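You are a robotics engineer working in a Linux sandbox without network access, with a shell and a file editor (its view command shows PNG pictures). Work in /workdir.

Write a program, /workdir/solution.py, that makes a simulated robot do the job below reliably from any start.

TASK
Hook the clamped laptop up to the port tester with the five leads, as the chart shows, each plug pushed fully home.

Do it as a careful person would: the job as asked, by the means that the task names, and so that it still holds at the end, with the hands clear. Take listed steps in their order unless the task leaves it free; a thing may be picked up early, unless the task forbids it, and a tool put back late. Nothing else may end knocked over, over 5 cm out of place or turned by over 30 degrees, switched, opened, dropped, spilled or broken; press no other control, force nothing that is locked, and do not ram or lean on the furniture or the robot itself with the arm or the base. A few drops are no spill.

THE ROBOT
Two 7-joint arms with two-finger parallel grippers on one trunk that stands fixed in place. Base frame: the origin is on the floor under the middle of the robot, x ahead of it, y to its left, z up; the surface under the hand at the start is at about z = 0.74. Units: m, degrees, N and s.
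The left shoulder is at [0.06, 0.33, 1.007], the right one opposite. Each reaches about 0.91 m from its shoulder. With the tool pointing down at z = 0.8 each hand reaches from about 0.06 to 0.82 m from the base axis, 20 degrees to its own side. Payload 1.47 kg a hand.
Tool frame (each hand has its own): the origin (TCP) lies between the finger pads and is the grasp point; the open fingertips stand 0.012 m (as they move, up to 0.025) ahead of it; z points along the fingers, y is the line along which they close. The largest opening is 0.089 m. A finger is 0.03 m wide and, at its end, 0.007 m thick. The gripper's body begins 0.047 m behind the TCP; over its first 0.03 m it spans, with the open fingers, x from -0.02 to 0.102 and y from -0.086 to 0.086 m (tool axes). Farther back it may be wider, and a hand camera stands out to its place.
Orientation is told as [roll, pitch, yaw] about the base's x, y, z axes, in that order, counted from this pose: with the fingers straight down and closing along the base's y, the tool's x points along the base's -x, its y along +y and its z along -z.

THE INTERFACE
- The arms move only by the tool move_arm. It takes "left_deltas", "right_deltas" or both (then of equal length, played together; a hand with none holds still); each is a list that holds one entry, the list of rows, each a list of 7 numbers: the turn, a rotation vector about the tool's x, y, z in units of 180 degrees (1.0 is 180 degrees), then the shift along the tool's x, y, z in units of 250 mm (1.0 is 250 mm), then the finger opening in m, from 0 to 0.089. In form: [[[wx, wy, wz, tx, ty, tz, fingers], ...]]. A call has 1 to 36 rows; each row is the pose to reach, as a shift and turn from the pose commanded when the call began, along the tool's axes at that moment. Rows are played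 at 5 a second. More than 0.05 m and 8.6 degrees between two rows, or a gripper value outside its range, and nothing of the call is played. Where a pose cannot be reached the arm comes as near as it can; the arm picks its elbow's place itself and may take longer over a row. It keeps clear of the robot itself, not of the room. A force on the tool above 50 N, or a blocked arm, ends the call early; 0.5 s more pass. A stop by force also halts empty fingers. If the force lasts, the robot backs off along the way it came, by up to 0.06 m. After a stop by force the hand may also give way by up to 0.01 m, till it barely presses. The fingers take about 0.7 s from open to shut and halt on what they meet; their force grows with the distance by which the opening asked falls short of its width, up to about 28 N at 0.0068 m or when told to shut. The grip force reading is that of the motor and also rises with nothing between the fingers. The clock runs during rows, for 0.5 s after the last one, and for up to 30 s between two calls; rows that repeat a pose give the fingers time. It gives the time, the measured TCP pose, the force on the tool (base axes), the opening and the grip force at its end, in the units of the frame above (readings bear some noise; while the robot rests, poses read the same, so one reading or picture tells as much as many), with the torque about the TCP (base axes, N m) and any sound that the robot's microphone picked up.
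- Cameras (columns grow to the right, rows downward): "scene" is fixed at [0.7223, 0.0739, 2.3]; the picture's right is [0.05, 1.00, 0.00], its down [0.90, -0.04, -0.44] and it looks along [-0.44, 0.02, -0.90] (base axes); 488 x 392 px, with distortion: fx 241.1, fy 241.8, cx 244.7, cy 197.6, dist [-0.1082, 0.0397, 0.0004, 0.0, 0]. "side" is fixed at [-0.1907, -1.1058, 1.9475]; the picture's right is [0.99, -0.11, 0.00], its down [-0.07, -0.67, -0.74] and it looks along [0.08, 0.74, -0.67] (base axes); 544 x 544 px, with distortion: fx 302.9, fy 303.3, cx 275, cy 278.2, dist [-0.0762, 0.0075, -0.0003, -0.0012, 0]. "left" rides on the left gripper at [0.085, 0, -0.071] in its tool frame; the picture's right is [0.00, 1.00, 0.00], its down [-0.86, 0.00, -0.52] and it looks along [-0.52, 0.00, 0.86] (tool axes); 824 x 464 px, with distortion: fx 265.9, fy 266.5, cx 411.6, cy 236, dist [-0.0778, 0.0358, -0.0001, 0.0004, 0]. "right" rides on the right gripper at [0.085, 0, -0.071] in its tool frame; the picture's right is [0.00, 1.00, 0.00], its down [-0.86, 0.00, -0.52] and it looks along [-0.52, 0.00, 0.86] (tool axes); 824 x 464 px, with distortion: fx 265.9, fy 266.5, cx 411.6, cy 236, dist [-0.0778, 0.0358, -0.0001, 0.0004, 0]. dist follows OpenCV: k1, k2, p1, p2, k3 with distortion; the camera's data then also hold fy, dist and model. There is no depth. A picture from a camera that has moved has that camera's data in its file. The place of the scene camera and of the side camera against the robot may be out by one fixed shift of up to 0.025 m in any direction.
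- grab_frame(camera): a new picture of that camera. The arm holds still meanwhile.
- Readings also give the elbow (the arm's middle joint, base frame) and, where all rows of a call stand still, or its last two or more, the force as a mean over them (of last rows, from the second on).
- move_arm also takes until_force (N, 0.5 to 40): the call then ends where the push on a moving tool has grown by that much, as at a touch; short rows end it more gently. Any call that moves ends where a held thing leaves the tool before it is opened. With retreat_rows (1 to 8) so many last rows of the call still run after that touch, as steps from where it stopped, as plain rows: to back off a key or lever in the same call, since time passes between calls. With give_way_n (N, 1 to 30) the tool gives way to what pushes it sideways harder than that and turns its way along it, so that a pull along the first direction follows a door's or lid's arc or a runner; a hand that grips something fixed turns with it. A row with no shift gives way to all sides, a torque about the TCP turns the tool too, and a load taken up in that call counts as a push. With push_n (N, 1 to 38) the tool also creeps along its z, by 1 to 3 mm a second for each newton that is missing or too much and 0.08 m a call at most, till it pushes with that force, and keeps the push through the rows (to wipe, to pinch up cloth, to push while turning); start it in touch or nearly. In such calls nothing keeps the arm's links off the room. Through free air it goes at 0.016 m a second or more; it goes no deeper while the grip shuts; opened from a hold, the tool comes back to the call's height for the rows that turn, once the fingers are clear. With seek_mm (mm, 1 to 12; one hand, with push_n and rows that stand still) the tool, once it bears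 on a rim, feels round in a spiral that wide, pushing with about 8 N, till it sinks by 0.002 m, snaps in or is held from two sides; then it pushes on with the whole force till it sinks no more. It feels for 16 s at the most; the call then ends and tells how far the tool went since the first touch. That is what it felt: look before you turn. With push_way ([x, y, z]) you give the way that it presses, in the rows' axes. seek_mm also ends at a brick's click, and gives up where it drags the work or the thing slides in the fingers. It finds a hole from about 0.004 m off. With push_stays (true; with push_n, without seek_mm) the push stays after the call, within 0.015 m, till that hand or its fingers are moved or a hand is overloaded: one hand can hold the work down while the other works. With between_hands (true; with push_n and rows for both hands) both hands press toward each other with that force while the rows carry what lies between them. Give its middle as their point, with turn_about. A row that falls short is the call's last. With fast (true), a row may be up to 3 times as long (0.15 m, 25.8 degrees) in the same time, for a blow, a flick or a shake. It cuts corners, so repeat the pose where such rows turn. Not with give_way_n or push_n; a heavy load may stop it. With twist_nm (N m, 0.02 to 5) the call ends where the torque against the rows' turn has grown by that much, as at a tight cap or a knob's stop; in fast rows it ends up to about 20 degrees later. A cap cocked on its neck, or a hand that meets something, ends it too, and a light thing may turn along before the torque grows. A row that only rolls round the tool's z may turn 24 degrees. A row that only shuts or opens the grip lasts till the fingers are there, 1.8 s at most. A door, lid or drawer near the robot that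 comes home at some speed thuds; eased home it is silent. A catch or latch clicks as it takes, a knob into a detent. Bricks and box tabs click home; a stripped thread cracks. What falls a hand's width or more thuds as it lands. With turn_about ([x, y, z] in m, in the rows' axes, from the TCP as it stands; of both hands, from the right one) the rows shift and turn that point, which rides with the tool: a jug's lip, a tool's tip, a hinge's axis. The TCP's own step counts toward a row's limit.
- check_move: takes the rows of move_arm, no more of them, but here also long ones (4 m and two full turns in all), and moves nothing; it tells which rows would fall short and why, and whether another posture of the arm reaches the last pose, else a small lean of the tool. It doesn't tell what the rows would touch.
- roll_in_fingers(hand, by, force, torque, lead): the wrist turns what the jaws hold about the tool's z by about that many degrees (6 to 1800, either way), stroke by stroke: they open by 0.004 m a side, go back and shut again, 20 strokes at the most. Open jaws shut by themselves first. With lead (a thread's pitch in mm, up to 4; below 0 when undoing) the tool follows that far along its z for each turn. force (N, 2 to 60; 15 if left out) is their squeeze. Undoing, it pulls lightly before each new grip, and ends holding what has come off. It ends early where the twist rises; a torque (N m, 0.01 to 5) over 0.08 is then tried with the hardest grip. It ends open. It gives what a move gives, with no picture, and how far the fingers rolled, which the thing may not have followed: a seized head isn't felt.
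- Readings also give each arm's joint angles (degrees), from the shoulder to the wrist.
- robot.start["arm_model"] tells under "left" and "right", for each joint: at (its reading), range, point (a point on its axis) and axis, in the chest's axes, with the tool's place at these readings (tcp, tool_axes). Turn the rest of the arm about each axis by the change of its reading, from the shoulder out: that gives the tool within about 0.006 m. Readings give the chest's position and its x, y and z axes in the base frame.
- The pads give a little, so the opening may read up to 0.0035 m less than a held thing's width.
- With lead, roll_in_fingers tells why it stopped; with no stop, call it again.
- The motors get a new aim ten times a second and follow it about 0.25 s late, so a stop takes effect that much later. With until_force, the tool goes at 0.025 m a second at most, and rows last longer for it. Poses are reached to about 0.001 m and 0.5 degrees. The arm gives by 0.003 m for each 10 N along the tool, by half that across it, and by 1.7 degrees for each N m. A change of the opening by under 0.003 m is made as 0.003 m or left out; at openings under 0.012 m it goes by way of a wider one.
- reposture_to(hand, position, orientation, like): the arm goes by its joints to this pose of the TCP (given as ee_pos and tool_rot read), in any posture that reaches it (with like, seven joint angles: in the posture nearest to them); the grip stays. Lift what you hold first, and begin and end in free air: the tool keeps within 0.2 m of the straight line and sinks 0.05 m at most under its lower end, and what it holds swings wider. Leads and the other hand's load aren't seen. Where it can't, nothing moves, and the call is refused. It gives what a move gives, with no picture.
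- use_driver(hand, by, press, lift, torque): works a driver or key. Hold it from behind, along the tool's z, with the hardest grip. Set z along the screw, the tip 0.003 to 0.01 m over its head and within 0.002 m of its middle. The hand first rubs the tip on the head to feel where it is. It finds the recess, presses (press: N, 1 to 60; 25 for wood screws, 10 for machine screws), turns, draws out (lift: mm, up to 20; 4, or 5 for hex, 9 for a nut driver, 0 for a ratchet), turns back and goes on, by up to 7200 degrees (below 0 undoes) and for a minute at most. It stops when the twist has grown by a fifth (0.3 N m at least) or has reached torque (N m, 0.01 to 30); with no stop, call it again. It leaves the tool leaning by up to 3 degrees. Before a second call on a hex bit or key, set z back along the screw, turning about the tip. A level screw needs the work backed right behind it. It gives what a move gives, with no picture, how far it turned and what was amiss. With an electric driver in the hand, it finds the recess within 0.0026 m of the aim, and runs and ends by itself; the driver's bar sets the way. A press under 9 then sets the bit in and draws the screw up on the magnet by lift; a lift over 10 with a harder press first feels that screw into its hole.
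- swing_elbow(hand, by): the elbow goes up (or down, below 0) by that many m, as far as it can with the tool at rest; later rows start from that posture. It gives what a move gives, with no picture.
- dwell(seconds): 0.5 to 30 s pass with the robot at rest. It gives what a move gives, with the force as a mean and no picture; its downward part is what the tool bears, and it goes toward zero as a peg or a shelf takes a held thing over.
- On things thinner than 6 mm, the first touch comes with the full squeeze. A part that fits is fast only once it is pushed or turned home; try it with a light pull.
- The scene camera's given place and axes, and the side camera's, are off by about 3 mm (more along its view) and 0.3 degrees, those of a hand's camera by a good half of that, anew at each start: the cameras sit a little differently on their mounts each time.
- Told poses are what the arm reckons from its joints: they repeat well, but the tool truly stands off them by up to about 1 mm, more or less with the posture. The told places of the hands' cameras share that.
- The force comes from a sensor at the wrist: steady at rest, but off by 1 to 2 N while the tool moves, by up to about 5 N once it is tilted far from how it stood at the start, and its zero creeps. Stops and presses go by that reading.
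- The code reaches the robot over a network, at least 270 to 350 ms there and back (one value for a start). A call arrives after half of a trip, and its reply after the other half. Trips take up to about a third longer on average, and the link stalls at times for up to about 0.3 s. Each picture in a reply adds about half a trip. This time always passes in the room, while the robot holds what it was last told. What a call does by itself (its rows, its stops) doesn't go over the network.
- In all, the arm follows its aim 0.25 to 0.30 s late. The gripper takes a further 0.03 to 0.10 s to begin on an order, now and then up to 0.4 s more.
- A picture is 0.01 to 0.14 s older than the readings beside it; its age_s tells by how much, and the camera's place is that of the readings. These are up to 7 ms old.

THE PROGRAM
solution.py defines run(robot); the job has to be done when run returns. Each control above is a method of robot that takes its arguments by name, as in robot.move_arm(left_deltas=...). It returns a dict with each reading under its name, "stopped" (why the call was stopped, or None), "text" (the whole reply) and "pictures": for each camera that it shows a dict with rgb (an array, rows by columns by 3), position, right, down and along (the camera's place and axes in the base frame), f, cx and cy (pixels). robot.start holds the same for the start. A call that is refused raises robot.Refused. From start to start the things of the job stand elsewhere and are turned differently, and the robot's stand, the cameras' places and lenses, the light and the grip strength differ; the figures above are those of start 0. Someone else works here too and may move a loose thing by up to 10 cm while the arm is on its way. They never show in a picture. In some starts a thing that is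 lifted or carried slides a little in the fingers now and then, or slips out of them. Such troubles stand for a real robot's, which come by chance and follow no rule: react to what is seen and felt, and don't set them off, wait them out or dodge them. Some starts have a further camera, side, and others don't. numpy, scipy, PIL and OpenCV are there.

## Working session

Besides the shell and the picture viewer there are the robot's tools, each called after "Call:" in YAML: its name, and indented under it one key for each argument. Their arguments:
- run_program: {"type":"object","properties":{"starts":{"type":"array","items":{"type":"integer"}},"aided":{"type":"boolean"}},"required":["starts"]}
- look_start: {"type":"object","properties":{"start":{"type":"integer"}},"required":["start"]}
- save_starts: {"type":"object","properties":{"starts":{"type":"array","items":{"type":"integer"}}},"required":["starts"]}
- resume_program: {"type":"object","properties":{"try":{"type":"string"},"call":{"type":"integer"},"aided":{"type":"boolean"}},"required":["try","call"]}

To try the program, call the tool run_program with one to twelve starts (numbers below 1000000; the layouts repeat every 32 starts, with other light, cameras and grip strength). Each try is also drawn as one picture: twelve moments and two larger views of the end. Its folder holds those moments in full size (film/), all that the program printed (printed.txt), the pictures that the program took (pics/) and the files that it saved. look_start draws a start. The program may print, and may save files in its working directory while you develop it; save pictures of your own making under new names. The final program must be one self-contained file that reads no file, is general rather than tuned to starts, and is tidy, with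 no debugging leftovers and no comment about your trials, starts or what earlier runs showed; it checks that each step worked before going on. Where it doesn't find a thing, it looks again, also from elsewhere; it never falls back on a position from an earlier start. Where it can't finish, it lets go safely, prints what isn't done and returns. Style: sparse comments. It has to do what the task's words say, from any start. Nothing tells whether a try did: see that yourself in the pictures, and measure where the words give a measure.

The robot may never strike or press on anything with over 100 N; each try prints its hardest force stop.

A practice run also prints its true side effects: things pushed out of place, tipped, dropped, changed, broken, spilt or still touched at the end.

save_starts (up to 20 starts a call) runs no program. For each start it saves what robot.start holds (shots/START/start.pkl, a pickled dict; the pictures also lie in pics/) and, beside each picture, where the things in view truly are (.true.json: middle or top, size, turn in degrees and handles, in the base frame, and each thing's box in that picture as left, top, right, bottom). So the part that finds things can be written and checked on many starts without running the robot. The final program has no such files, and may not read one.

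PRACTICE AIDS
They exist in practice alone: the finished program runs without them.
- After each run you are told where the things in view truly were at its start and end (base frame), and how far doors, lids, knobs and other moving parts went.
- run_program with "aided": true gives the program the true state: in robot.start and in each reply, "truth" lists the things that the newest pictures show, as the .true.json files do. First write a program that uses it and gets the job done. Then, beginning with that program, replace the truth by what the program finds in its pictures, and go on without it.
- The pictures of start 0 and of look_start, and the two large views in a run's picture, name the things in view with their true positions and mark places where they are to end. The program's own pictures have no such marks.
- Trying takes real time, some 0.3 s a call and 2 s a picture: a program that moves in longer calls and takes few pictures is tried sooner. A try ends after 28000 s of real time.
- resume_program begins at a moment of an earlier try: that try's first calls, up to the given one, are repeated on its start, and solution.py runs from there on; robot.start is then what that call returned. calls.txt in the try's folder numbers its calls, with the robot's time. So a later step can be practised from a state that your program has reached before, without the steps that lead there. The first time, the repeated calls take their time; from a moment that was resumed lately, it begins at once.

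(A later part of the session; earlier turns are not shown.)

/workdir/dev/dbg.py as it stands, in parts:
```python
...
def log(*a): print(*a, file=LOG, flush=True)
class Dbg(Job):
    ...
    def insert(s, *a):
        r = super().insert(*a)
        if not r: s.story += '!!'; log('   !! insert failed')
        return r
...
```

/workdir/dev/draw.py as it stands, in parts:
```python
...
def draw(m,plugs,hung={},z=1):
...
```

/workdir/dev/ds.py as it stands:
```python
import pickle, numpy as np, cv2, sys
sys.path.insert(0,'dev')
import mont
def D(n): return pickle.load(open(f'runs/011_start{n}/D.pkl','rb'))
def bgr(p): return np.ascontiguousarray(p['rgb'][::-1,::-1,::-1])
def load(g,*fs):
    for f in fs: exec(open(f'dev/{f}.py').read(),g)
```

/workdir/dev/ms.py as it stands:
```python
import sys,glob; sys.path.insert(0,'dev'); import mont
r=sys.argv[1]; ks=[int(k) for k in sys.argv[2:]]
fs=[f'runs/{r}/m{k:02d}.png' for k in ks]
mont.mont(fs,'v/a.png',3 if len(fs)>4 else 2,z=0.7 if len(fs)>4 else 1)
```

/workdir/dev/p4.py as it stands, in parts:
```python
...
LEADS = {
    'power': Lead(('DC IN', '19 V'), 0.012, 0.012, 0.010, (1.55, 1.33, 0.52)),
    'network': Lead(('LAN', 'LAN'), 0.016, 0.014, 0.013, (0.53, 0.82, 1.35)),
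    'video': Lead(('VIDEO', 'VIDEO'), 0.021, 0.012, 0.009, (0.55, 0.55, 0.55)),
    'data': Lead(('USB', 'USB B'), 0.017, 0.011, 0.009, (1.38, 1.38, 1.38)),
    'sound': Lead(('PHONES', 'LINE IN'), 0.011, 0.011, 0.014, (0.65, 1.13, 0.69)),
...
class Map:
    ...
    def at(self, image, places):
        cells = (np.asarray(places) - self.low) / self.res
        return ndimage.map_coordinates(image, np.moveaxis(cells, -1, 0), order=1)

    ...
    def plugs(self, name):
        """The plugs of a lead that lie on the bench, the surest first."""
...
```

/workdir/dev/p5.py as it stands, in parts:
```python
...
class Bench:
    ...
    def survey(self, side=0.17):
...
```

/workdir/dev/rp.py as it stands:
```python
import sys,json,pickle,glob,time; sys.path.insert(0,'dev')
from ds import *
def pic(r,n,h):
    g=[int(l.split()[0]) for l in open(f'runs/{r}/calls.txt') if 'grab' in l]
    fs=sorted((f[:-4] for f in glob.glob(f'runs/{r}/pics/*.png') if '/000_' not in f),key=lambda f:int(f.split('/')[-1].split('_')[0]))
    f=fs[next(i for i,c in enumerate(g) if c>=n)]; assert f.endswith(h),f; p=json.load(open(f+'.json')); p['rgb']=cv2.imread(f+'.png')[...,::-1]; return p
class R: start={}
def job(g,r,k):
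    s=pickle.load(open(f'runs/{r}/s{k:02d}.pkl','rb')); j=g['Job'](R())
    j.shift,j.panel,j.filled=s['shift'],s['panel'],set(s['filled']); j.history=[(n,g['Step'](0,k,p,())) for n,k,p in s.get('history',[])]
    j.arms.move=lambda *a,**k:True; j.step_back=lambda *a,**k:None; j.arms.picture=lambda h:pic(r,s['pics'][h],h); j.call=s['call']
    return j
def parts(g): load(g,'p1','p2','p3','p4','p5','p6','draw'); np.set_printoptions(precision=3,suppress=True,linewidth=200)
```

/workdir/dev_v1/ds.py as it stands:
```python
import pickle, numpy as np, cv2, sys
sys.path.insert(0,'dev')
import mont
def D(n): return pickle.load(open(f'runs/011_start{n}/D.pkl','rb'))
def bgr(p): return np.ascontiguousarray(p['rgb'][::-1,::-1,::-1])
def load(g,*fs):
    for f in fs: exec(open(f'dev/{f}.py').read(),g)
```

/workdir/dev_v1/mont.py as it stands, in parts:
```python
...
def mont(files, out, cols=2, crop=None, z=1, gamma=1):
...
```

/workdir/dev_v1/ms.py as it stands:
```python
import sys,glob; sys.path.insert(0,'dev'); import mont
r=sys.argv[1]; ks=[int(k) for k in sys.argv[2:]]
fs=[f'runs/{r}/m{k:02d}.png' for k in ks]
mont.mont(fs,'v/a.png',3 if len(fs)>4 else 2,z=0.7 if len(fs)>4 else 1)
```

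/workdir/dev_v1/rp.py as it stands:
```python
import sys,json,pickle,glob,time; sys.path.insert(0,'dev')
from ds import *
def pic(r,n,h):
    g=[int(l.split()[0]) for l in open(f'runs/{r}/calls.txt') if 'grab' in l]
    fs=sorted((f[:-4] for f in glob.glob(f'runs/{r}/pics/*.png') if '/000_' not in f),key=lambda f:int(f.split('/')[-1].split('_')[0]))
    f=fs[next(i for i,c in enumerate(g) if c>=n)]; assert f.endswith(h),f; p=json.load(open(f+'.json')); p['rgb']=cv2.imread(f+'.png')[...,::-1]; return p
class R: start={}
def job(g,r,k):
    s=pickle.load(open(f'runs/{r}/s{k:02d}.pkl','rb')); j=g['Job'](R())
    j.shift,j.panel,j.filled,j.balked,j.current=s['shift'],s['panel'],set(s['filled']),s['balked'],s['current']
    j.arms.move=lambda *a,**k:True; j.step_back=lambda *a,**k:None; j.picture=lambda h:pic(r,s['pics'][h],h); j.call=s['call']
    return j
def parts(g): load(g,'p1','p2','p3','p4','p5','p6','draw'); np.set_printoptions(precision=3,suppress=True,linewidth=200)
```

Call:
run_program:
  starts: [36,71,41,77,69,67,79,64]

```text
start 36: the program ran to its end; ended at 1286 s after 586 calls; force stops 1, the hardest at 57 N; side effects: none; picture: runs/031_start36/film.png
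truly, at the start (base frame, m): power lead middle [0.298, -0.005, 0.741]; power plug middle [0.433, 0.02, 0.746], turned -92.0 degrees; power plug middle [0.431, -0.038, 0.746], turned -92.0 degrees; network lead middle [0.439, -0.336, 0.744]; network plug middle [0.577, -0.317, 0.747], turned -92.0 degrees; network plug middle [0.572, -0.374, 0.747], turned -92.0 degrees; video lead middle [0.383, 0.006, 0.745]; video plug middle [0.518, -0.008, 0.746], turned -112.0 degrees; video plug middle [0.497, -0.062, 0.746], turned -112.0 degrees; data lead middle [0.479, 0.096, 0.743]; data plug middle [0.6, 0.159, 0.745], turned -75.0 degrees; data plug middle [0.615, 0.103, 0.745], turned -75.0 degrees; sound lead middle [0.421, -0.259, 0.744]; sound plug middle [0.52, -0.162, 0.745], turned -54.0 degrees; sound plug middle [0.554, -0.21, 0.745], turned -58.0 degrees; swab tube middle [0.625, -0.437, 0.784], turned -90.0 degrees
truly, at the end (base frame, m): power lead middle [0.52, 0.031, 0.757]; power plug middle [0.621, 0.193, 0.782], turned -90.0 degrees; power plug middle [0.621, -0.134, 0.782], turned -90.0 degrees; network lead middle [0.519, -0.013, 0.764]; network plug middle [0.622, 0.159, 0.782], turned -90.0 degrees; network plug middle [0.623, -0.166, 0.782], turned -90.0 degrees; video lead middle [0.519, -0.033, 0.758]; video plug middle [0.62, 0.127, 0.782], turned -90.0 degrees; video plug middle [0.62, -0.2, 0.781], turned -90.0 degrees; data lead middle [0.534, -0.089, 0.767]; data plug middle [0.62, 0.094, 0.782], turned -90.0 degrees; data plug middle [0.621, -0.266, 0.782], turned -90.0 degrees; sound lead middle [0.528, -0.116, 0.759]; sound plug middle [0.623, 0.061, 0.782], turned -90.0 degrees; sound plug middle [0.623, -0.299, 0.782], turned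 -90.0 degrees; swab tube middle [0.625, -0.437, 0.784], turned -90.0 degrees
10 filled  Iv Iv Ip dp Ip ds Is Is (nosnap) dd dd rd Id Id dn dn6 rn dn (unseated) In In dd16^ dd14^ dd16 (unseated) dd^ dd Id dp dp5 dp^ dp6 (unseated) Ip (nosnap) dn In ds Is Is dd dd Id (nosnap) IdPPPPPPPPPP

start 71: the program ran to its end; ended at 791 s after 376 calls; force stops 0; side effects: none; picture: runs/031_start71/film.png
truly, at the start (base frame, m): power lead middle [0.417, 0.219, 0.743]; power plug middle [0.549, 0.262, 0.746], turned -81.0 degrees; power plug middle [0.553, 0.2, 0.746], turned -83.0 degrees; network lead middle [0.493, -0.262, 0.743]; network plug middle [0.602, -0.176, 0.747], turned -64.0 degrees; network plug middle [0.628, -0.228, 0.747], turned -64.0 degrees; video lead middle [0.506, 0.069, 0.744]; video plug middle [0.618, 0.146, 0.746], turned -73.0 degrees; video plug middle [0.643, 0.092, 0.746], turned -71.0 degrees; data lead middle [0.526, 0.197, 0.744]; data plug middle [0.628, 0.277, 0.745], turned -71.0 degrees; data plug middle [0.666, 0.229, 0.745], turned -65.0 degrees; sound lead middle [0.46, 0.037, 0.744]; sound plug middle [0.6, 0.027, 0.746], turned -101.0 degrees; sound plug middle [0.584, -0.027, 0.745], turned -106.0 degrees; swab tube middle [0.675, -0.287, 0.784], turned -90.0 degrees
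truly, at the end (base frame, m): power lead middle [0.569, 0.18, 0.761]; power plug middle [0.671, 0.343, 0.782], turned -90.0 degrees; power plug middle [0.671, 0.016, 0.781], turned -90.0 degrees; network lead middle [0.57, 0.144, 0.763]; network plug middle [0.672, 0.31, 0.782], turned -90.0 degrees; network plug middle [0.672, -0.016, 0.782], turned -90.0 degrees; video lead middle [0.571, 0.113, 0.758]; video plug middle [0.67, 0.277, 0.782], turned -90.0 degrees; video plug middle [0.671, -0.05, 0.782], turned -90.0 degrees; data lead middle [0.582, 0.061, 0.764]; data plug middle [0.67, 0.244, 0.782], turned -90.0 degrees; data plug middle [0.671, -0.115, 0.782], turned -90.0 degrees; sound lead middle [0.58, 0.03, 0.761]; sound plug middle [0.673, 0.211, 0.782], turned -90.0 degrees; sound plug middle [0.673, -0.149, 0.782], turned -90.0 degrees; screen cloth middle [0.493, -0.093, 0.751], its own corners [[0.531, 0.095, 0.757], [0.502, -0.078, 0.741], [0.592, -0.236, 0.741], [0.364, -0.137, 0.741]], 42% lying open
10 filled  Iv Iv ds ds Is Is dd dd dd dd Id Id dp Ip Ip dn dn dn rn dn rn In (nosnap) InPPPPPPPPPP

start 41: the program ran to its end; ended at 1707 s after 772 calls; force stops 2, the hardest at 62 N; side effects: none; picture: runs/031_start41/film.png
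truly, at the start (base frame, m): power lead middle [0.473, 0.009, 0.744]; power plug middle [0.563, 0.112, 0.746], turned -52.0 degrees; power plug middle [0.598, 0.067, 0.746], turned -54.0 degrees; network lead middle [0.433, -0.314, 0.743]; network plug middle [0.552, -0.241, 0.747], turned -70.0 degrees; network plug middle [0.571, -0.295, 0.747], turned -70.0 degrees; video lead middle [0.405, 0.015, 0.745]; video plug middle [0.532, 0.059, 0.746], turned -81.0 degrees; video plug middle [0.544, 0.004, 0.746], turned -89.0 degrees; data lead middle [0.341, 0.22, 0.743]; data plug middle [0.47, 0.268, 0.745], turned -82.0 degrees; data plug middle [0.478, 0.211, 0.745], turned -82.0 degrees; sound lead middle [0.435, -0.039, 0.744]; sound plug middle [0.573, -0.041, 0.746], turned -106.0 degrees; sound plug middle [0.563, -0.098, 0.745], turned -101.0 degrees; swab tube middle [0.625, -0.387, 0.784], turned -90.0 degrees
truly, at the end (base frame, m): power lead middle [0.523, 0.074, 0.764]; power plug middle [0.621, 0.243, 0.782], turned -90.0 degrees; power plug middle [0.621, -0.084, 0.782], turned -90.0 degrees; network lead middle [0.533, 0.035, 0.762]; network plug middle [0.622, 0.21, 0.782], turned -91.0 degrees; network plug middle [0.622, -0.117, 0.782], turned -90.0 degrees; video lead middle [0.526, 0.0, 0.76]; video plug middle [0.62, -0.149, 0.783], turned 89.0 degrees; video plug middle [0.62, 0.176, 0.782], turned 90.0 degrees; data lead middle [0.536, -0.027, 0.76]; data plug middle [0.62, 0.143, 0.782], turned -89.0 degrees; data plug middle [0.62, -0.215, 0.782], turned -91.0 degrees; sound lead middle [0.48, -0.144, 0.749]; sound plug middle [0.515, -0.156, 0.749], turned 158.0 degrees; sound plug middle [0.604, -0.262, 0.745], turned -83.0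 degrees; swab tube middle [0.625, -0.387, 0.784], turned -90.0 degrees
8 filled  Is Is rd Id Id dv dv rv Iv4 dv7 dv7 dv6 Iv dn dn rn dn In dn In Ip5 dp6 (unseated) dp^ (unseated) rd^ dd dd Id dd6 dd dv^ dn dn rn dn dn dn rn In dn dn5 In dv4 dv dd Id (nosnap) dv rv dv rv Iv (nosnap) dv Iv dp dp Ip Ip ds ds ds ds

start 77: the program ran to its end; ended at 739 s after 331 calls; force stops 0; side effects: none; picture: runs/031_start77/film.png
truly, at the start (base frame, m): power lead middle [0.359, 0.096, 0.742]; power plug middle [0.492, 0.124, 0.746], turned -86.0 degrees; power plug middle [0.495, 0.07, 0.746], turned -87.0 degrees; network lead middle [0.469, -0.279, 0.743]; network plug middle [0.601, -0.236, 0.747], turned -84.0 degrees; network plug middle [0.607, -0.294, 0.747], turned -84.0 degrees; video lead middle [0.475, 0.026, 0.744]; video plug middle [0.611, 0.029, 0.746], turned -99.0 degrees; video plug middle [0.602, -0.028, 0.746], turned -99.0 degrees; data lead middle [0.493, 0.15, 0.743]; data plug middle [0.611, 0.184, 0.745], turned -67.0 degrees; data plug middle [0.634, 0.13, 0.745], turned -67.0 degrees; sound lead middle [0.492, -0.115, 0.743]; sound plug middle [0.631, -0.127, 0.745], turned -107.0 degrees; sound plug middle [0.614, -0.183, 0.745], turned -107.0 degrees; swab tube middle [0.675, -0.387, 0.784], turned -90.0 degrees
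truly, at the end (base frame, m): power lead middle [0.57, 0.076, 0.76]; power plug middle [0.671, 0.243, 0.782], turned -90.0 degrees; power plug middle [0.671, -0.084, 0.782], turned -90.0 degrees; network lead middle [0.568, 0.047, 0.763]; network plug middle [0.672, 0.21, 0.782], turned -90.0 degrees; network plug middle [0.673, -0.116, 0.782], turned -90.0 degrees; video lead middle [0.57, 0.014, 0.757]; video plug middle [0.67, 0.176, 0.782], turned -90.0 degrees; video plug middle [0.671, -0.149, 0.782], turned -90.0 degrees; data lead middle [0.581, -0.032, 0.765]; data plug middle [0.67, 0.144, 0.782], turned -90.0 degrees; data plug middle [0.671, -0.216, 0.782], turned -90.0 degrees; sound lead middle [0.579, -0.069, 0.762]; sound plug middle [0.673, 0.111, 0.782], turned -90.0 degrees; sound plug middle [0.673, -0.248, 0.782], turned -91.0 degrees; swab tube middle [0.675, -0.387, 0.784], turned -90.0 degrees
10 filled  Iv Iv dp Ip4 dp Ip ds ds Is (nosnap) Is dd dd rd Id Id dn rn In InPPPPPPPPPP

start 69: the program ran to its end; ended at 710 s after 328 calls; force stops 0; side effects: none; picture: runs/031_start69/film.png
truly, at the start (base frame, m): power lead middle [0.543, 0.146, 0.743]; power plug middle [0.681, 0.176, 0.746], turned -98.0 degrees; power plug middle [0.673, 0.119, 0.746], turned -98.0 degrees; network lead middle [0.516, -0.252, 0.743]; network plug middle [0.655, -0.239, 0.747], turned -97.0 degrees; network plug middle [0.648, -0.297, 0.747], turned -97.0 degrees; video lead middle [0.508, -0.082, 0.743]; video plug middle [0.617, 0.001, 0.746], turned -66.0 degrees; video plug middle [0.642, -0.051, 0.746], turned -69.0 degrees; data lead middle [0.482, 0.233, 0.743]; data plug middle [0.618, 0.25, 0.745], turned -95.0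 degrees; data plug middle [0.613, 0.192, 0.745], turned -95.0 degrees; sound lead middle [0.525, -0.124, 0.745]; sound plug middle [0.659, -0.118, 0.745], turned -99.0 degrees; sound plug middle [0.66, -0.174, 0.745], turned -101.0 degrees; swab tube middle [0.725, -0.387, 0.784], turned -90.0 degrees
truly, at the end (base frame, m): power lead middle [0.62, 0.076, 0.759]; power plug middle [0.721, 0.243, 0.782], turned -89.0 degrees; power plug middle [0.721, -0.083, 0.782], turned -91.0 degrees; network lead middle [0.619, 0.046, 0.763]; network plug middle [0.722, 0.21, 0.782], turned -90.0 degrees; network plug middle [0.722, -0.116, 0.782], turned -90.0 degrees; video lead middle [0.619, 0.013, 0.76]; video plug middle [0.72, 0.177, 0.781], turned -90.0 degrees; video plug middle [0.721, -0.149, 0.782], turned -90.0 degrees; data lead middle [0.63, -0.036, 0.763]; data plug middle [0.72, 0.143, 0.781], turned -90.0 degrees; data plug middle [0.72, -0.216, 0.782], turned -90.0 degrees; sound lead middle [0.63, -0.069, 0.761]; sound plug middle [0.723, 0.11, 0.782], turned -89.0 degrees; sound plug middle [0.723, -0.248, 0.782], turned -91.0 degrees; swab tube middle [0.725, -0.387, 0.784], turned -90.0 degrees
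10 filled  Ip rp Ip ds Is Is dv dv Iv Iv dd rd Id (nosnap) Id dn rn In InPPPPPPPPPP

start 67: the program ran to its end; ended at 734 s after 338 calls; force stops 0; side effects: none; picture: runs/031_start67/film.png
truly, at the start (base frame, m): power lead middle [0.474, 0.041, 0.743]; power plug middle [0.594, 0.106, 0.746], turned -79.0 degrees; power plug middle [0.613, 0.051, 0.746], turned -74.0 degrees; network lead middle [0.49, -0.352, 0.743]; network plug middle [0.621, -0.304, 0.747], turned -82.0 degrees; network plug middle [0.629, -0.362, 0.747], turned -82.0 degrees; video lead middle [0.45, 0.034, 0.745]; video plug middle [0.572, -0.038, 0.746], turned -131.0 degrees; video plug middle [0.523, -0.079, 0.746], turned -129.0 degrees; data lead middle [0.508, 0.296, 0.743]; data plug middle [0.632, 0.239, 0.745], turned -127.0 degrees; data plug middle [0.598, 0.193, 0.745], turned -127.0 degrees; sound lead middle [0.473, -0.153, 0.743]; sound plug middle [0.613, -0.148, 0.745], turned -100.0 degrees; sound plug middle [0.603, -0.206, 0.745], turned -100.0 degrees
truly, at the end (base frame, m): power lead middle [0.569, 0.031, 0.759]; power plug middle [0.671, 0.192, 0.782], turned -90.0 degrees; power plug middle [0.67, -0.133, 0.782], turned -93.0 degrees; network lead middle [0.569, -0.004, 0.762]; network plug middle [0.672, 0.159, 0.782], turned -90.0 degrees; network plug middle [0.672, -0.167, 0.782], turned -90.0 degrees; video lead middle [0.57, -0.036, 0.76]; video plug middle [0.67, 0.126, 0.782], turned -90.0 degrees; video plug middle [0.671, -0.2, 0.782], turned -90.0 degrees; data lead middle [0.58, -0.087, 0.764]; data plug middle [0.67, 0.093, 0.782], turned -90.0 degrees; data plug middle [0.67, -0.266, 0.782], turned -90.0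 degrees; sound lead middle [0.58, -0.119, 0.762]; sound plug middle [0.673, 0.06, 0.782], turned -90.0 degrees; sound plug middle [0.673, -0.299, 0.782], turned -90.0 degrees; swab tube middle [0.675, -0.437, 0.784], turned -90.0 degrees
10 filled  Iv Iv dp Ip Ip ds ds Is Is dd dd rd dd Id Id dn dn rn In InPPPPPPPPPP

start 79: the program ran to its end; ended at 779 s after 367 calls; force stops 0; side effects: none; picture: runs/031_start79/film.png
truly, at the start (base frame, m): power lead middle [0.379, 0.154, 0.744]; power plug middle [0.511, 0.11, 0.746], turned -124.0 degrees; power plug middle [0.476, 0.06, 0.746], turned -114.0 degrees; network lead middle [0.447, -0.245, 0.743]; network plug middle [0.584, -0.225, 0.747], turned -94.0 degrees; network plug middle [0.581, -0.283, 0.747], turned -94.0 degrees; video lead middle [0.441, -0.021, 0.743]; video plug middle [0.56, 0.048, 0.746], turned -72.0 degrees; video plug middle [0.578, -0.007, 0.746], turned -72.0 degrees; data lead middle [0.323, 0.158, 0.744]; data plug middle [0.435, 0.238, 0.746], turned -67.0 degrees; data plug middle [0.456, 0.185, 0.745], turned -72.0 degrees; sound lead middle [0.427, -0.107, 0.743]; sound plug middle [0.565, -0.081, 0.745], turned -91.0 degrees; sound plug middle [0.563, -0.139, 0.745], turned -91.0 degrees; swab tube middle [0.625, -0.387, 0.784], turned -90.0 degrees
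truly, at the end (base frame, m): power lead middle [0.519, 0.08, 0.763]; power plug middle [0.621, 0.243, 0.782], turned -90.0 degrees; power plug middle [0.621, -0.083, 0.782], turned -91.0 degrees; network lead middle [0.518, 0.046, 0.761]; network plug middle [0.622, 0.21, 0.782], turned -90.0 degrees; network plug middle [0.622, -0.116, 0.782], turned -90.0 degrees; video lead middle [0.52, 0.018, 0.76]; video plug middle [0.62, 0.176, 0.782], turned -90.0 degrees; video plug middle [0.62, -0.149, 0.782], turned -90.0 degrees; data lead middle [0.532, -0.03, 0.765]; data plug middle [0.62, 0.143, 0.782], turned -90.0 degrees; data plug middle [0.621, -0.216, 0.782], turned -90.0 degrees; sound lead middle [0.53, -0.069, 0.761]; sound plug middle [0.623, 0.11, 0.782], turned -89.0 degrees; sound plug middle [0.623, -0.249, 0.782], turned -90.0 degrees; swab tube middle [0.625, -0.387, 0.784], turned -90.0 degrees
10 filled  Iv Iv ds Is ds Is dn dn rn In In rd Id Id dp11 (unseated) dp dd4 dd6 dd Id Ip IpPPPPPPPPPP

start 64: the program ran to its end; ended at 792 s after 368 calls; force stops 0; side effects: none; picture: runs/031_start64/film.png
truly, at the start (base frame, m): power lead middle [0.479, 0.014, 0.743]; power plug middle [0.607, 0.062, 0.746], turned -84.0 degrees; power plug middle [0.617, 0.005, 0.746], turned -81.0 degrees; network lead middle [0.443, -0.24, 0.743]; network plug middle [0.582, -0.24, 0.747], turned -102.0 degrees; network plug middle [0.57, -0.297, 0.747], turned -102.0 degrees; video lead middle [0.385, -0.005, 0.744]; video plug middle [0.514, 0.007, 0.746], turned -97.0 degrees; video plug middle [0.523, -0.047, 0.746], turned -97.0 degrees; data lead middle [0.438, 0.265, 0.743]; data plug middle [0.571, 0.298, 0.745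], turned -88.0 degrees; data plug middle [0.573, 0.24, 0.745], turned -88.0 degrees; sound lead middle [0.45, -0.151, 0.743]; sound plug middle [0.586, -0.115, 0.745], turned -87.0 degrees; sound plug middle [0.588, -0.173, 0.745], turned -87.0 degrees
truly, at the end (base frame, m): power lead middle [0.517, 0.081, 0.759]; power plug middle [0.621, 0.242, 0.781], turned -90.0 degrees; power plug middle [0.621, -0.084, 0.782], turned -91.0 degrees; network lead middle [0.519, 0.046, 0.764]; network plug middle [0.622, 0.21, 0.782], turned -90.0 degrees; network plug middle [0.623, -0.117, 0.782], turned -90.0 degrees; video lead middle [0.52, 0.013, 0.759]; video plug middle [0.62, 0.176, 0.782], turned -90.0 degrees; video plug middle [0.62, -0.15, 0.782], turned -90.0 degrees; data lead middle [0.53, -0.037, 0.765]; data plug middle [0.62, 0.143, 0.782], turned -90.0 degrees; data plug middle [0.621, -0.216, 0.782], turned -90.0 degrees; sound lead middle [0.53, -0.069, 0.76]; sound plug middle [0.623, 0.11, 0.782], turned -90.0 degrees; sound plug middle [0.623, -0.249, 0.782], turned -90.0 degrees; swab tube middle [0.625, -0.387, 0.784], turned -90.0 degrees
10 filled  Is Is dv rv Iv Iv dp dp dp Ip dp Ip dd rd dd Id Id dn dn rn In InPPPPPPPPPP
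```

```bash
cd /workdir; cat > dev/lg.sh <<'E'
grep -v "reposture\|fit_\|search_\|mounting\|again" runs/$1/log.txt | sed 's/ t=[0-9]* call [0-9]*//' | cut -c1-130 | awk -v a=$2 -v b=$3 '/^[0-9]/{k=$1} k>=a && k<=b'
E
echo 79; sh dev/lg.sh 031_start79 11 17; echo 36; sh dev/lg.sh 031_start36 13 28; python dev/ms.py 031_start79 0 6 11 12 13 14 15 16 17; tail -n +23 /tmp/reg.txt | cut -c1-200
```

```text
79
11 relay data c3.0 (0.18 0.18 18) ('left', 0, 0) >(0.23 0.00 -35)
12 plug_in data c0.2 (0.20 0.23 23) left
13 plug_in data c0.3 (0.23 -0.01 -52) right
14 drag power c10.8 left (0.33 0.13 55)>(0.39 0.15 55)
  !! unseated {('data', 'right')}
15 drag power c1.2 left (0.20 0.09 -34)>(0.29 0.14 -34)
  !! heard pop call 218
16 drag data c4.2 left (0.18 0.13 31)>(0.09 0.25 11)
17 drag data c5.6 right (0.20 0.15 -74)>(0.23 0.23 -74)
36
13 drag network c2.5 right (0.15 -0.15 -81)>(0.30 0.00 -74)
14 drag network c5.9 left (0.25 -0.02 90)>(0.27 0.34 67)
15 relay network c3.0 (0.30 0.24 -127) ('right', 0, -15) >(0.23 0.00 -35)
16 drag network c3.1 right (0.22 0.09 -33)>(0.27 0.33 -55)
  !! unseated {('data', 'right')}
17 plug_in network c0.4 (0.29 0.18 -43) right
18 plug_in network c0.2 (0.16 0.21 82) left
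19 drag data c15.6 right (0.11 -0.12 -46)>(0.31 0.16 -54)
   lower rest 0.0044
20 drag data c14.2 right (0.16 -0.06 -71)>(0.13 0.23 -99)
   lower rest 0.0106
21 drag data c16.1 right (0.07 -0.17 -46)>(0.30 -0.00 -46)
  !! heard pop call 291
  !! stopped stopped in row 3 (right hand): the force on the tool passed its limit at 57 N (the readings are from after the call 2
  !! unseated {('sound', 'left'), ('power', 'right'), ('sound', 'right')}
22 drag data c1.2 right (0.14 -0.14 -40)>(0.24 -0.10 -40)
   lower rest 0.0051
23 drag data c1.6 right (0.19 -0.06 -58)>(0.33 0.10 -58)
24 plug_in data c0.4 (0.29 0.00 -74) right
25 drag power c2.1 left (0.18 0.08 87)>(0.21 0.17 80)
26 drag power c5.3 right (0.18 0.08 -83)>(0.22 0.18 -91)
27 drag power c2.2 right (0.06 -0.06 -31)>(0.10 -0.01 -52)
   lower rest 0.0073
28 drag power c5.5 right (0.09 -0.04 -52)>(0.31 0.12 -52)
  !! heard pop call 369
  !! heard pop, pop call 372
  !! heard pop, thud call 373
  !! unseated {('data', 'left'), ('data', 'right'), ('network', 'left')}
028_start45 4 power [((0.24), (-0.02), 1, 1), ((0.28), (0.02), 1, 1)] [((0.28), (0.02), 1, 1), ((0.24), (-0.02), 1, 1)]
```

View /workdir/v/a.png

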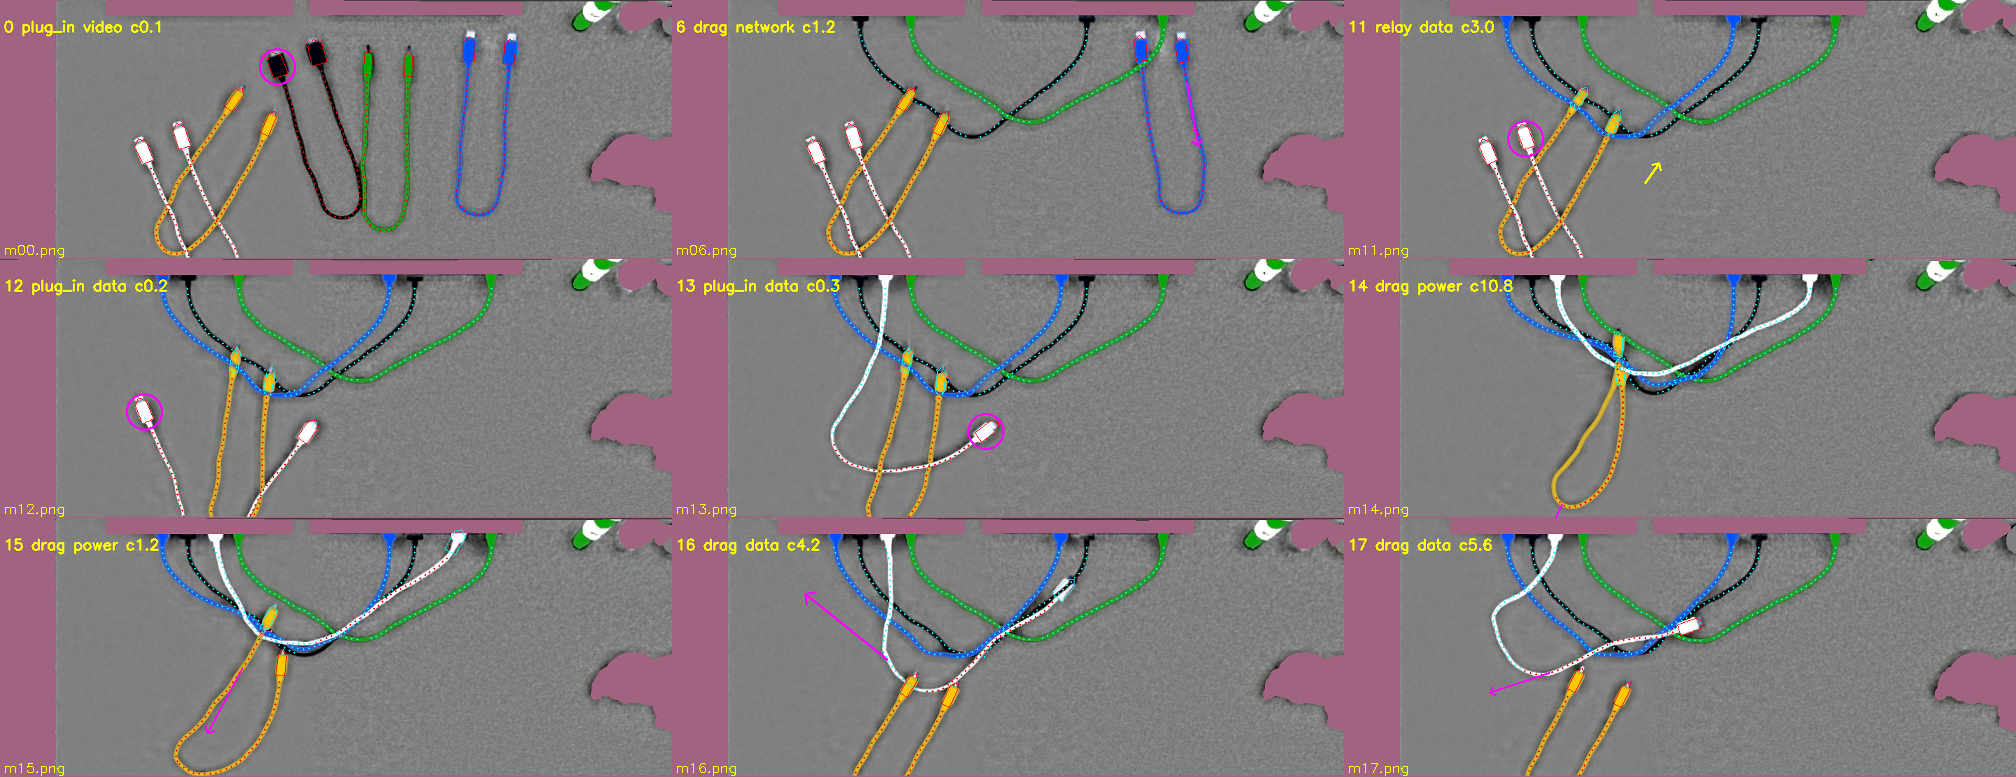

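```bash
cd /workdir && python dev/ms.py 031_start36 13 14 15 16 17 18 19 21 22
```

```text
(no output)
```

View /workdir/v/a.png

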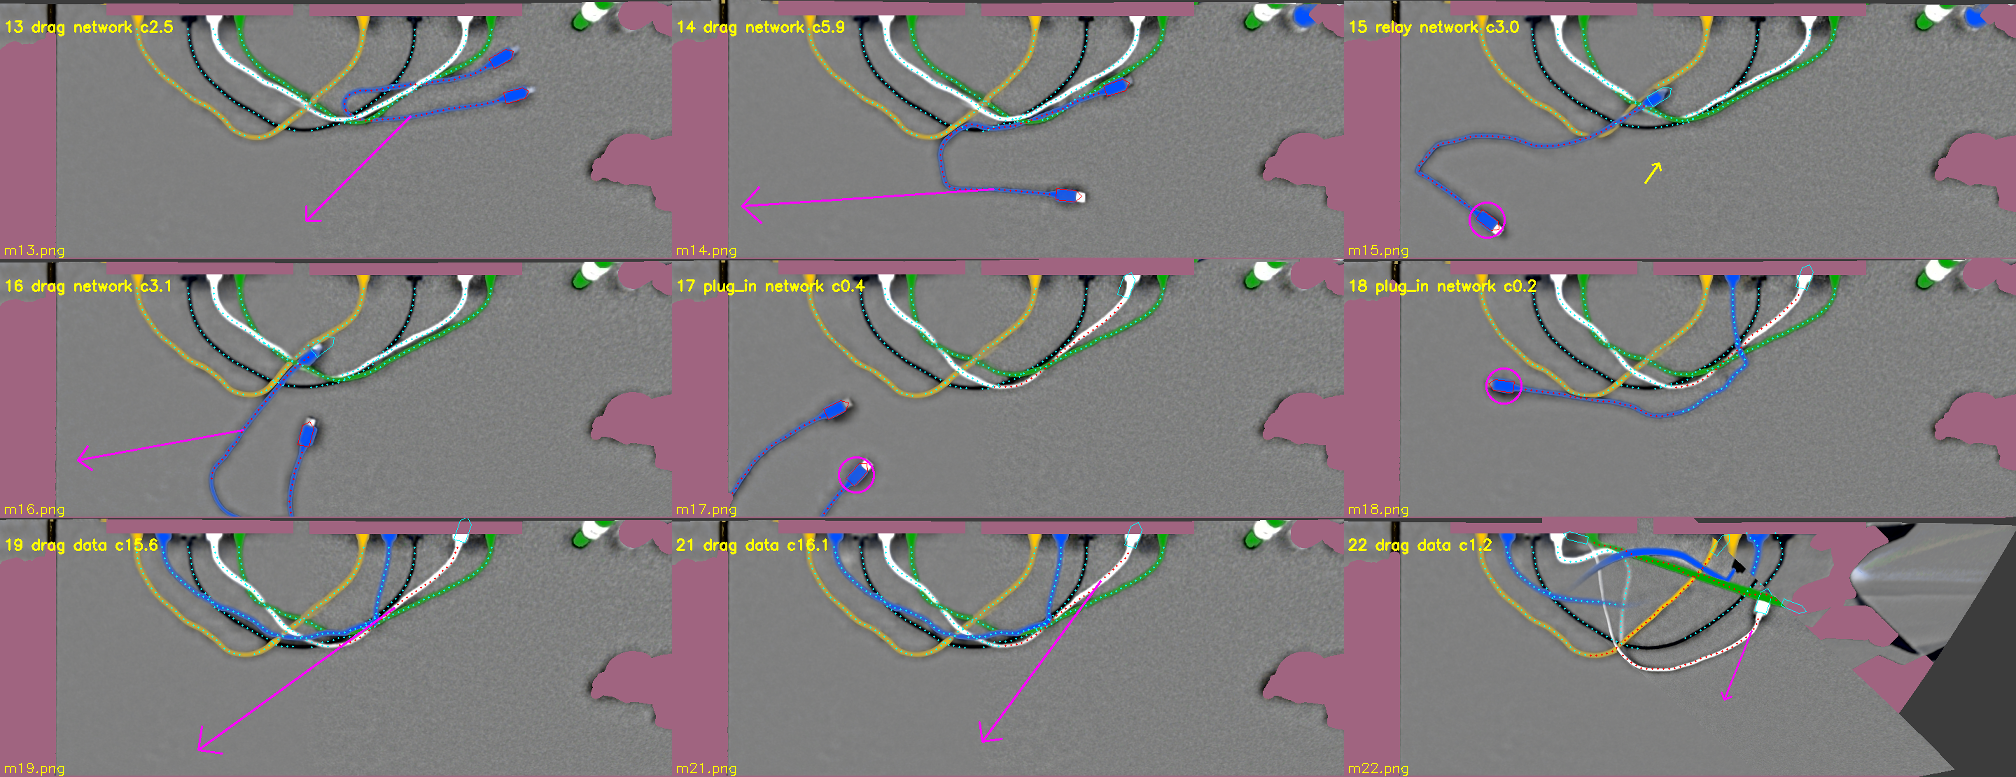

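```bash
cd /workdir && sh dev/lg.sh 031_start41 5 22; python dev/ms.py 031_start41 0 2 5 6 8 9 12 13 20 21 22 23
```

```text
5 drag video c1.4 left (0.16 0.00 48)>(0.38 -0.05 48)
6 drag video c1.6 left (0.32 -0.04 80)>(0.27 -0.23 98)
7 relay video c3.1 (0.32 -0.20 147) ('left', 0, -15) >(0.22 0.02 35)
8 plug_in video c4.3 (0.22 0.02 37) left
9 drag video c7.1 left (0.11 -0.05 65)>(0.12 -0.08 65)
10 drag video c7.0 left (0.13 0.07 70)>(0.08 0.26 51)
11 drag video c5.8 left (0.17 0.02 -43)>(0.27 -0.02 -50)
12 plug_in video c0.3 (0.23 -0.00 -24) right
13 drag network c1.3 right (0.11 -0.32 16)>(0.16 -0.34 16)
14 drag network c1.1 left (0.27 -0.28 -9)>(0.34 -0.29 -9)
15 relay network c1.5 (0.16 -0.28 12) ('right', 0, -15) >(0.23 0.00 35)
16 drag network c1.1 right (0.26 -0.03 53)>(0.28 -0.05 53)
17 plug_in network c0.2 (0.14 -0.32 -39) right
18 drag network c1.1 left (0.25 -0.05 88)>(0.25 -0.08 88)
19 plug_in network c0.4 (0.25 -0.04 90) left
20 plug_in power c4.8 (0.24 0.15 145) left
21 drag power c6.2 left (0.05 0.04 20)>(0.32 0.14 -26)
  !! heard pop call 296
  !! stopped stopped in row 3 (left hand): the force on the tool passed its limit at 62 N (the readings are from after the  call 2
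  !! unseated {('sound', 'right'), ('sound', 'left'), ('data', 'right'), ('network', 'left'), ('data', 'left'), ('video', 'left'),
22 drag power c1.8 left (0.20 0.18 33)>(0.30 0.24 33)
  !! heard pop, pop, pop call 300
  !! stopped stopped in row 6 (left hand): the force on the tool passed its limit at 62 N (the readings are from after the  call 3
  !! heard pop call 301
   lower rest 0.0032
  !! unseated {('network', 'right'), ('video', 'right')}
```

View /workdir/v/a.png

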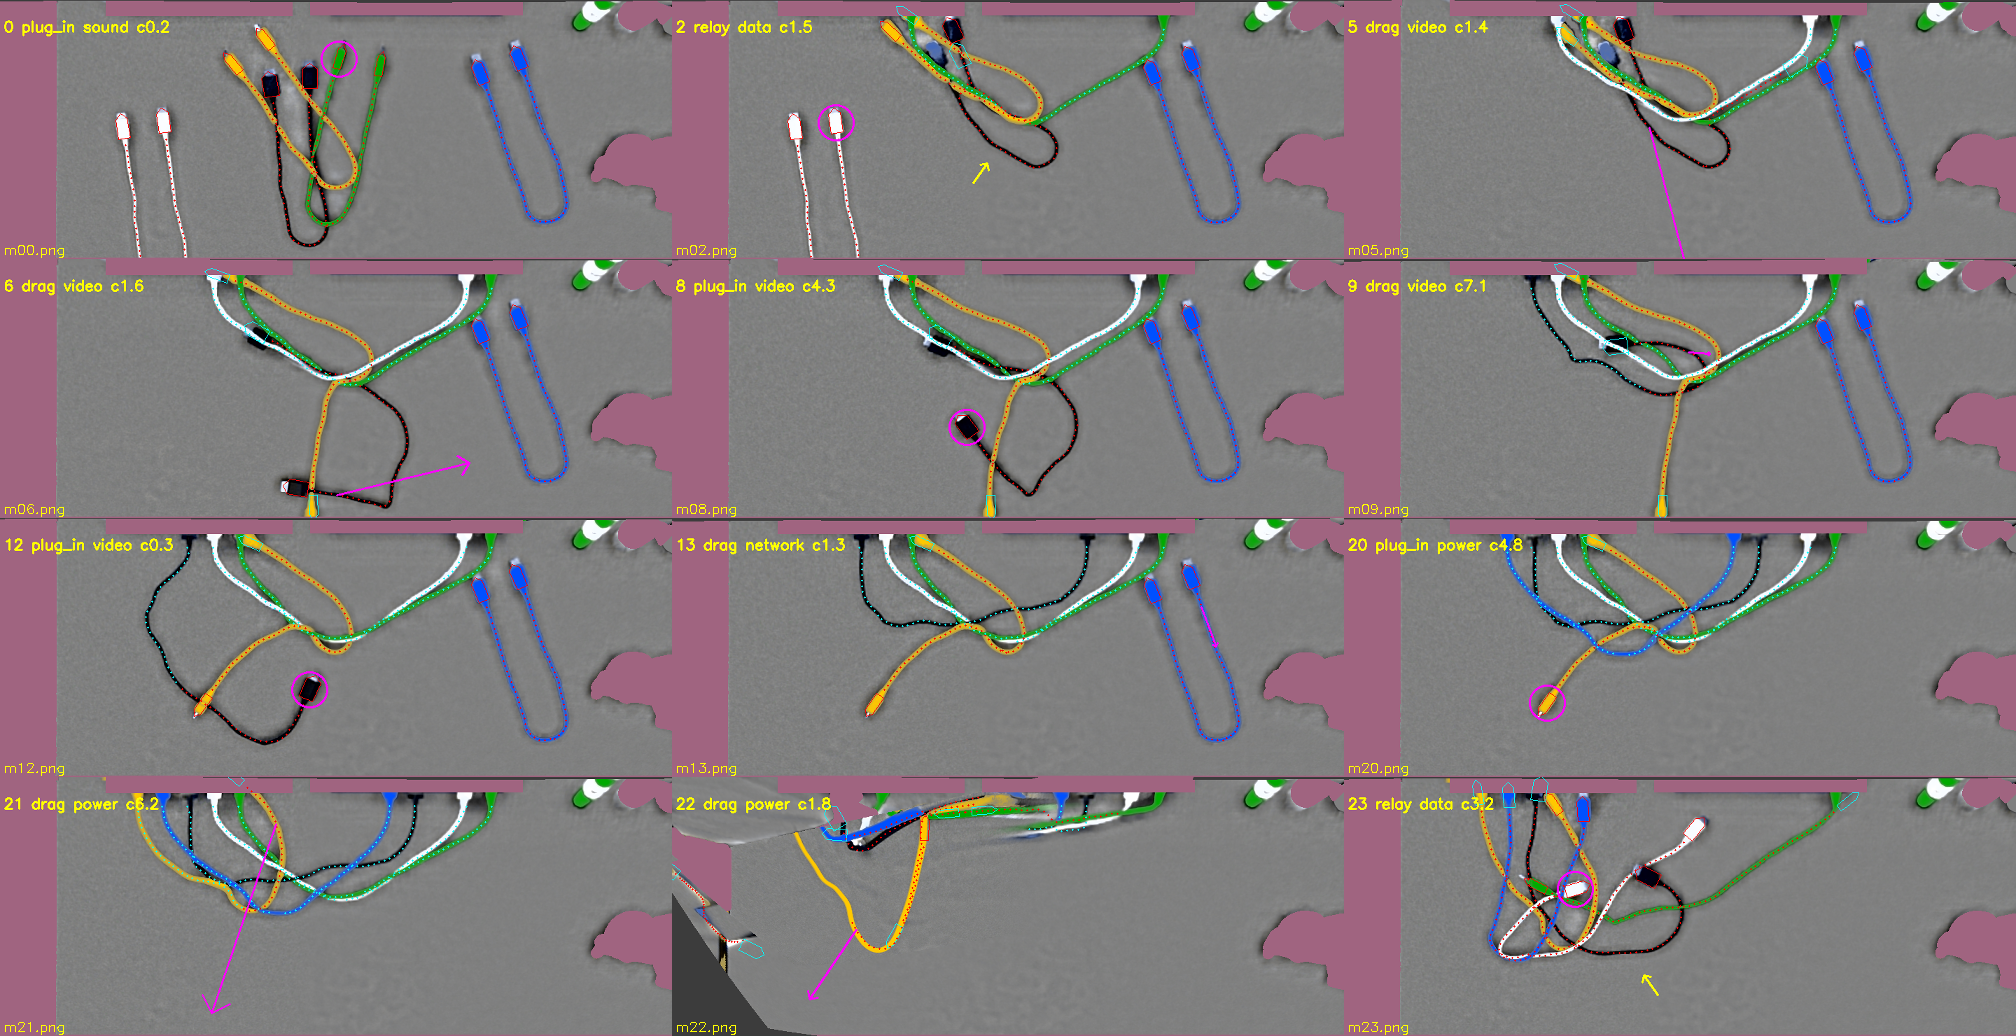

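```bash
cd /workdir && cat > dev/t23.py <<'E'
import sys,os,glob; sys.path.insert(0,'dev')
from rp import *
parts(globals())
ims={}
for r in sorted([os.path.basename(os.path.dirname(f)) for f in glob.glob('runs/0[123]*/s00.pkl') if f[5:8] in ('018','020','028','031')],key=lambda r:int(r[9:])%32):
    j=job(globals(),r,0); j.survey(); m=j.map; out=[]
    for name in LEADS:
        for p in j.plugs[name]:
            cs=[]
            for other in LEADS:
                for q in j.plugs[other] if other!=name else []:
                    runs = [np.linspace(c[:-1], c[1:], 4, endpoint=False, axis=1).reshape(-1, 2) for c in (p.cord, q.cord)]
                    gaps = distance.cdist(*runs).min(1); labels, count = ndimage.label(gaps < 0.002)
                    for (i,) in ndimage.minimum_position(gaps, labels, range(1, count + 1)):
                        seen = [m.at(m.logs[..., k], runs[0][i:i + 1])[0] for k in range(3)]
                        cs.append((i//4,other[0],np.linalg.norm(np.log(LEADS[other].tint) - seen) - np.linalg.norm(np.log(LEADS[name].tint) - seen)))
            if cs: out.append(name[0]+':'+','.join(f'{i}{o}{v:+.1f}' for i,o,v in sorted(cs)))
    print(int(r[9:])%32,r[:3],' '.join(out))
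    ims[int(r[9:])%32]=draw(m,{},{})[0][:,130:860].copy()
for k,i in ims.items(): cv2.putText(i,str(k),(5,45),0,1,(0,255,255),2)
mont.mont(list(ims.values()),'v/a.png',4,z=0.68)
E
python dev/t23.py
```

```text
0 031 p:48v-0.8 v:24p+0.9
0 018 p:49v-1.1 v:24p+1.1
1 028 p:16d+0.4,39d+0.5 d:54p-0.5 d:31p-0.4
2 018 v:19s+0.7,42s+0.6 s:32v-0.7 s:50v-0.6
2 028 v:20s+0.7,42s+0.6 s:33v-0.7 s:51v-0.6
3 031 p:29v-1.0,46v-1.1 p:20v-0.6,39v-0.7 v:15p+0.4,34p+1.0 v:22p+0.7,39p+1.1
3 028 p:29v-1.1,46v-1.2 p:21v-0.9,39v-1.1 v:15p+0.9,34p+1.1 v:22p+1.1,39p+1.2
4 018 p:28v-1.0 p:16v-1.0 n:36s+0.4,55s-0.3 v:33p+1.0,56p+1.0 s:37n-0.4,54n+0.4
4 031 p:29v-0.5 p:17v-1.0 n:36s+0.4,55s-0.4 v:34p+1.0,56p+0.7 s:36n-0.5,54n+0.5
4 028 p:29v-0.4 p:16v-1.0 n:35s+0.4,55s-0.4 v:27d+1.6 v:34p+1.0,56p+0.7 d:49v-0.9 s:36n-0.4,54n+0.4
5 031 v:22s-0.2,48s-0.5 s:24v+0.2 s:47v+0.5
5 028 v:22s-0.4,47s-0.4 s:24v+0.4 s:46v+0.4
6 028 
7 018 p:19d-0.9 v:43s-0.3 v:25s-0.4,47s+0.7,54s+0.7 d:44p+0.9 s:12v+0.4,35v+0.2 s:29v-0.7,35v-0.7
7 031 p:19d-0.9 v:43s-0.1 v:26s-0.1,46s+0.7,53s+0.6 d:44p+0.9 s:12v+0.1,35v+0.2 s:28v-0.7,35v-0.6
8 028 
8 018 
9 031 p:20v-1.2,40s+0.2,43v-0.8 p:20v-0.8,28s-0.5 v:7p+1.2 v:1p+0.8,22s+0.6,29p+0.8,47s-0.6 s:15p+0.5,30v-0.6,34p-0.2 s:56v+0.7
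9 018 p:20v-1.2,40s+0.0,43v-1.0 p:20v-0.6,27s-0.5 v:7p+1.1 v:2p+0.5,23s+0.6,29p+1.0,47s-0.2 s:14p+0.5,30v-0.6,34p-0.0 s:56v+0.1
10 028 
11 028 
12 028 v:30s+0.7,38s+0.7 s:44v-0.7,53v-0.7
13 031 p:7v+0.9,20v-1.1 v:38p-0.9,50p+1.1
13 028 p:7v+0.9,20v-1.0 v:37p-0.9,51p+1.1
14 028 p:45d-0.7 p:37d-0.9,53d-0.8 d:1p+0.7,13p+0.9 d:8p+0.9
15 031 p:21d-0.9,39d-0.8 p:33d+0.6,48d-0.8 d:15p+0.8,32p+0.8 d:4p+0.9,26p-0.6
```

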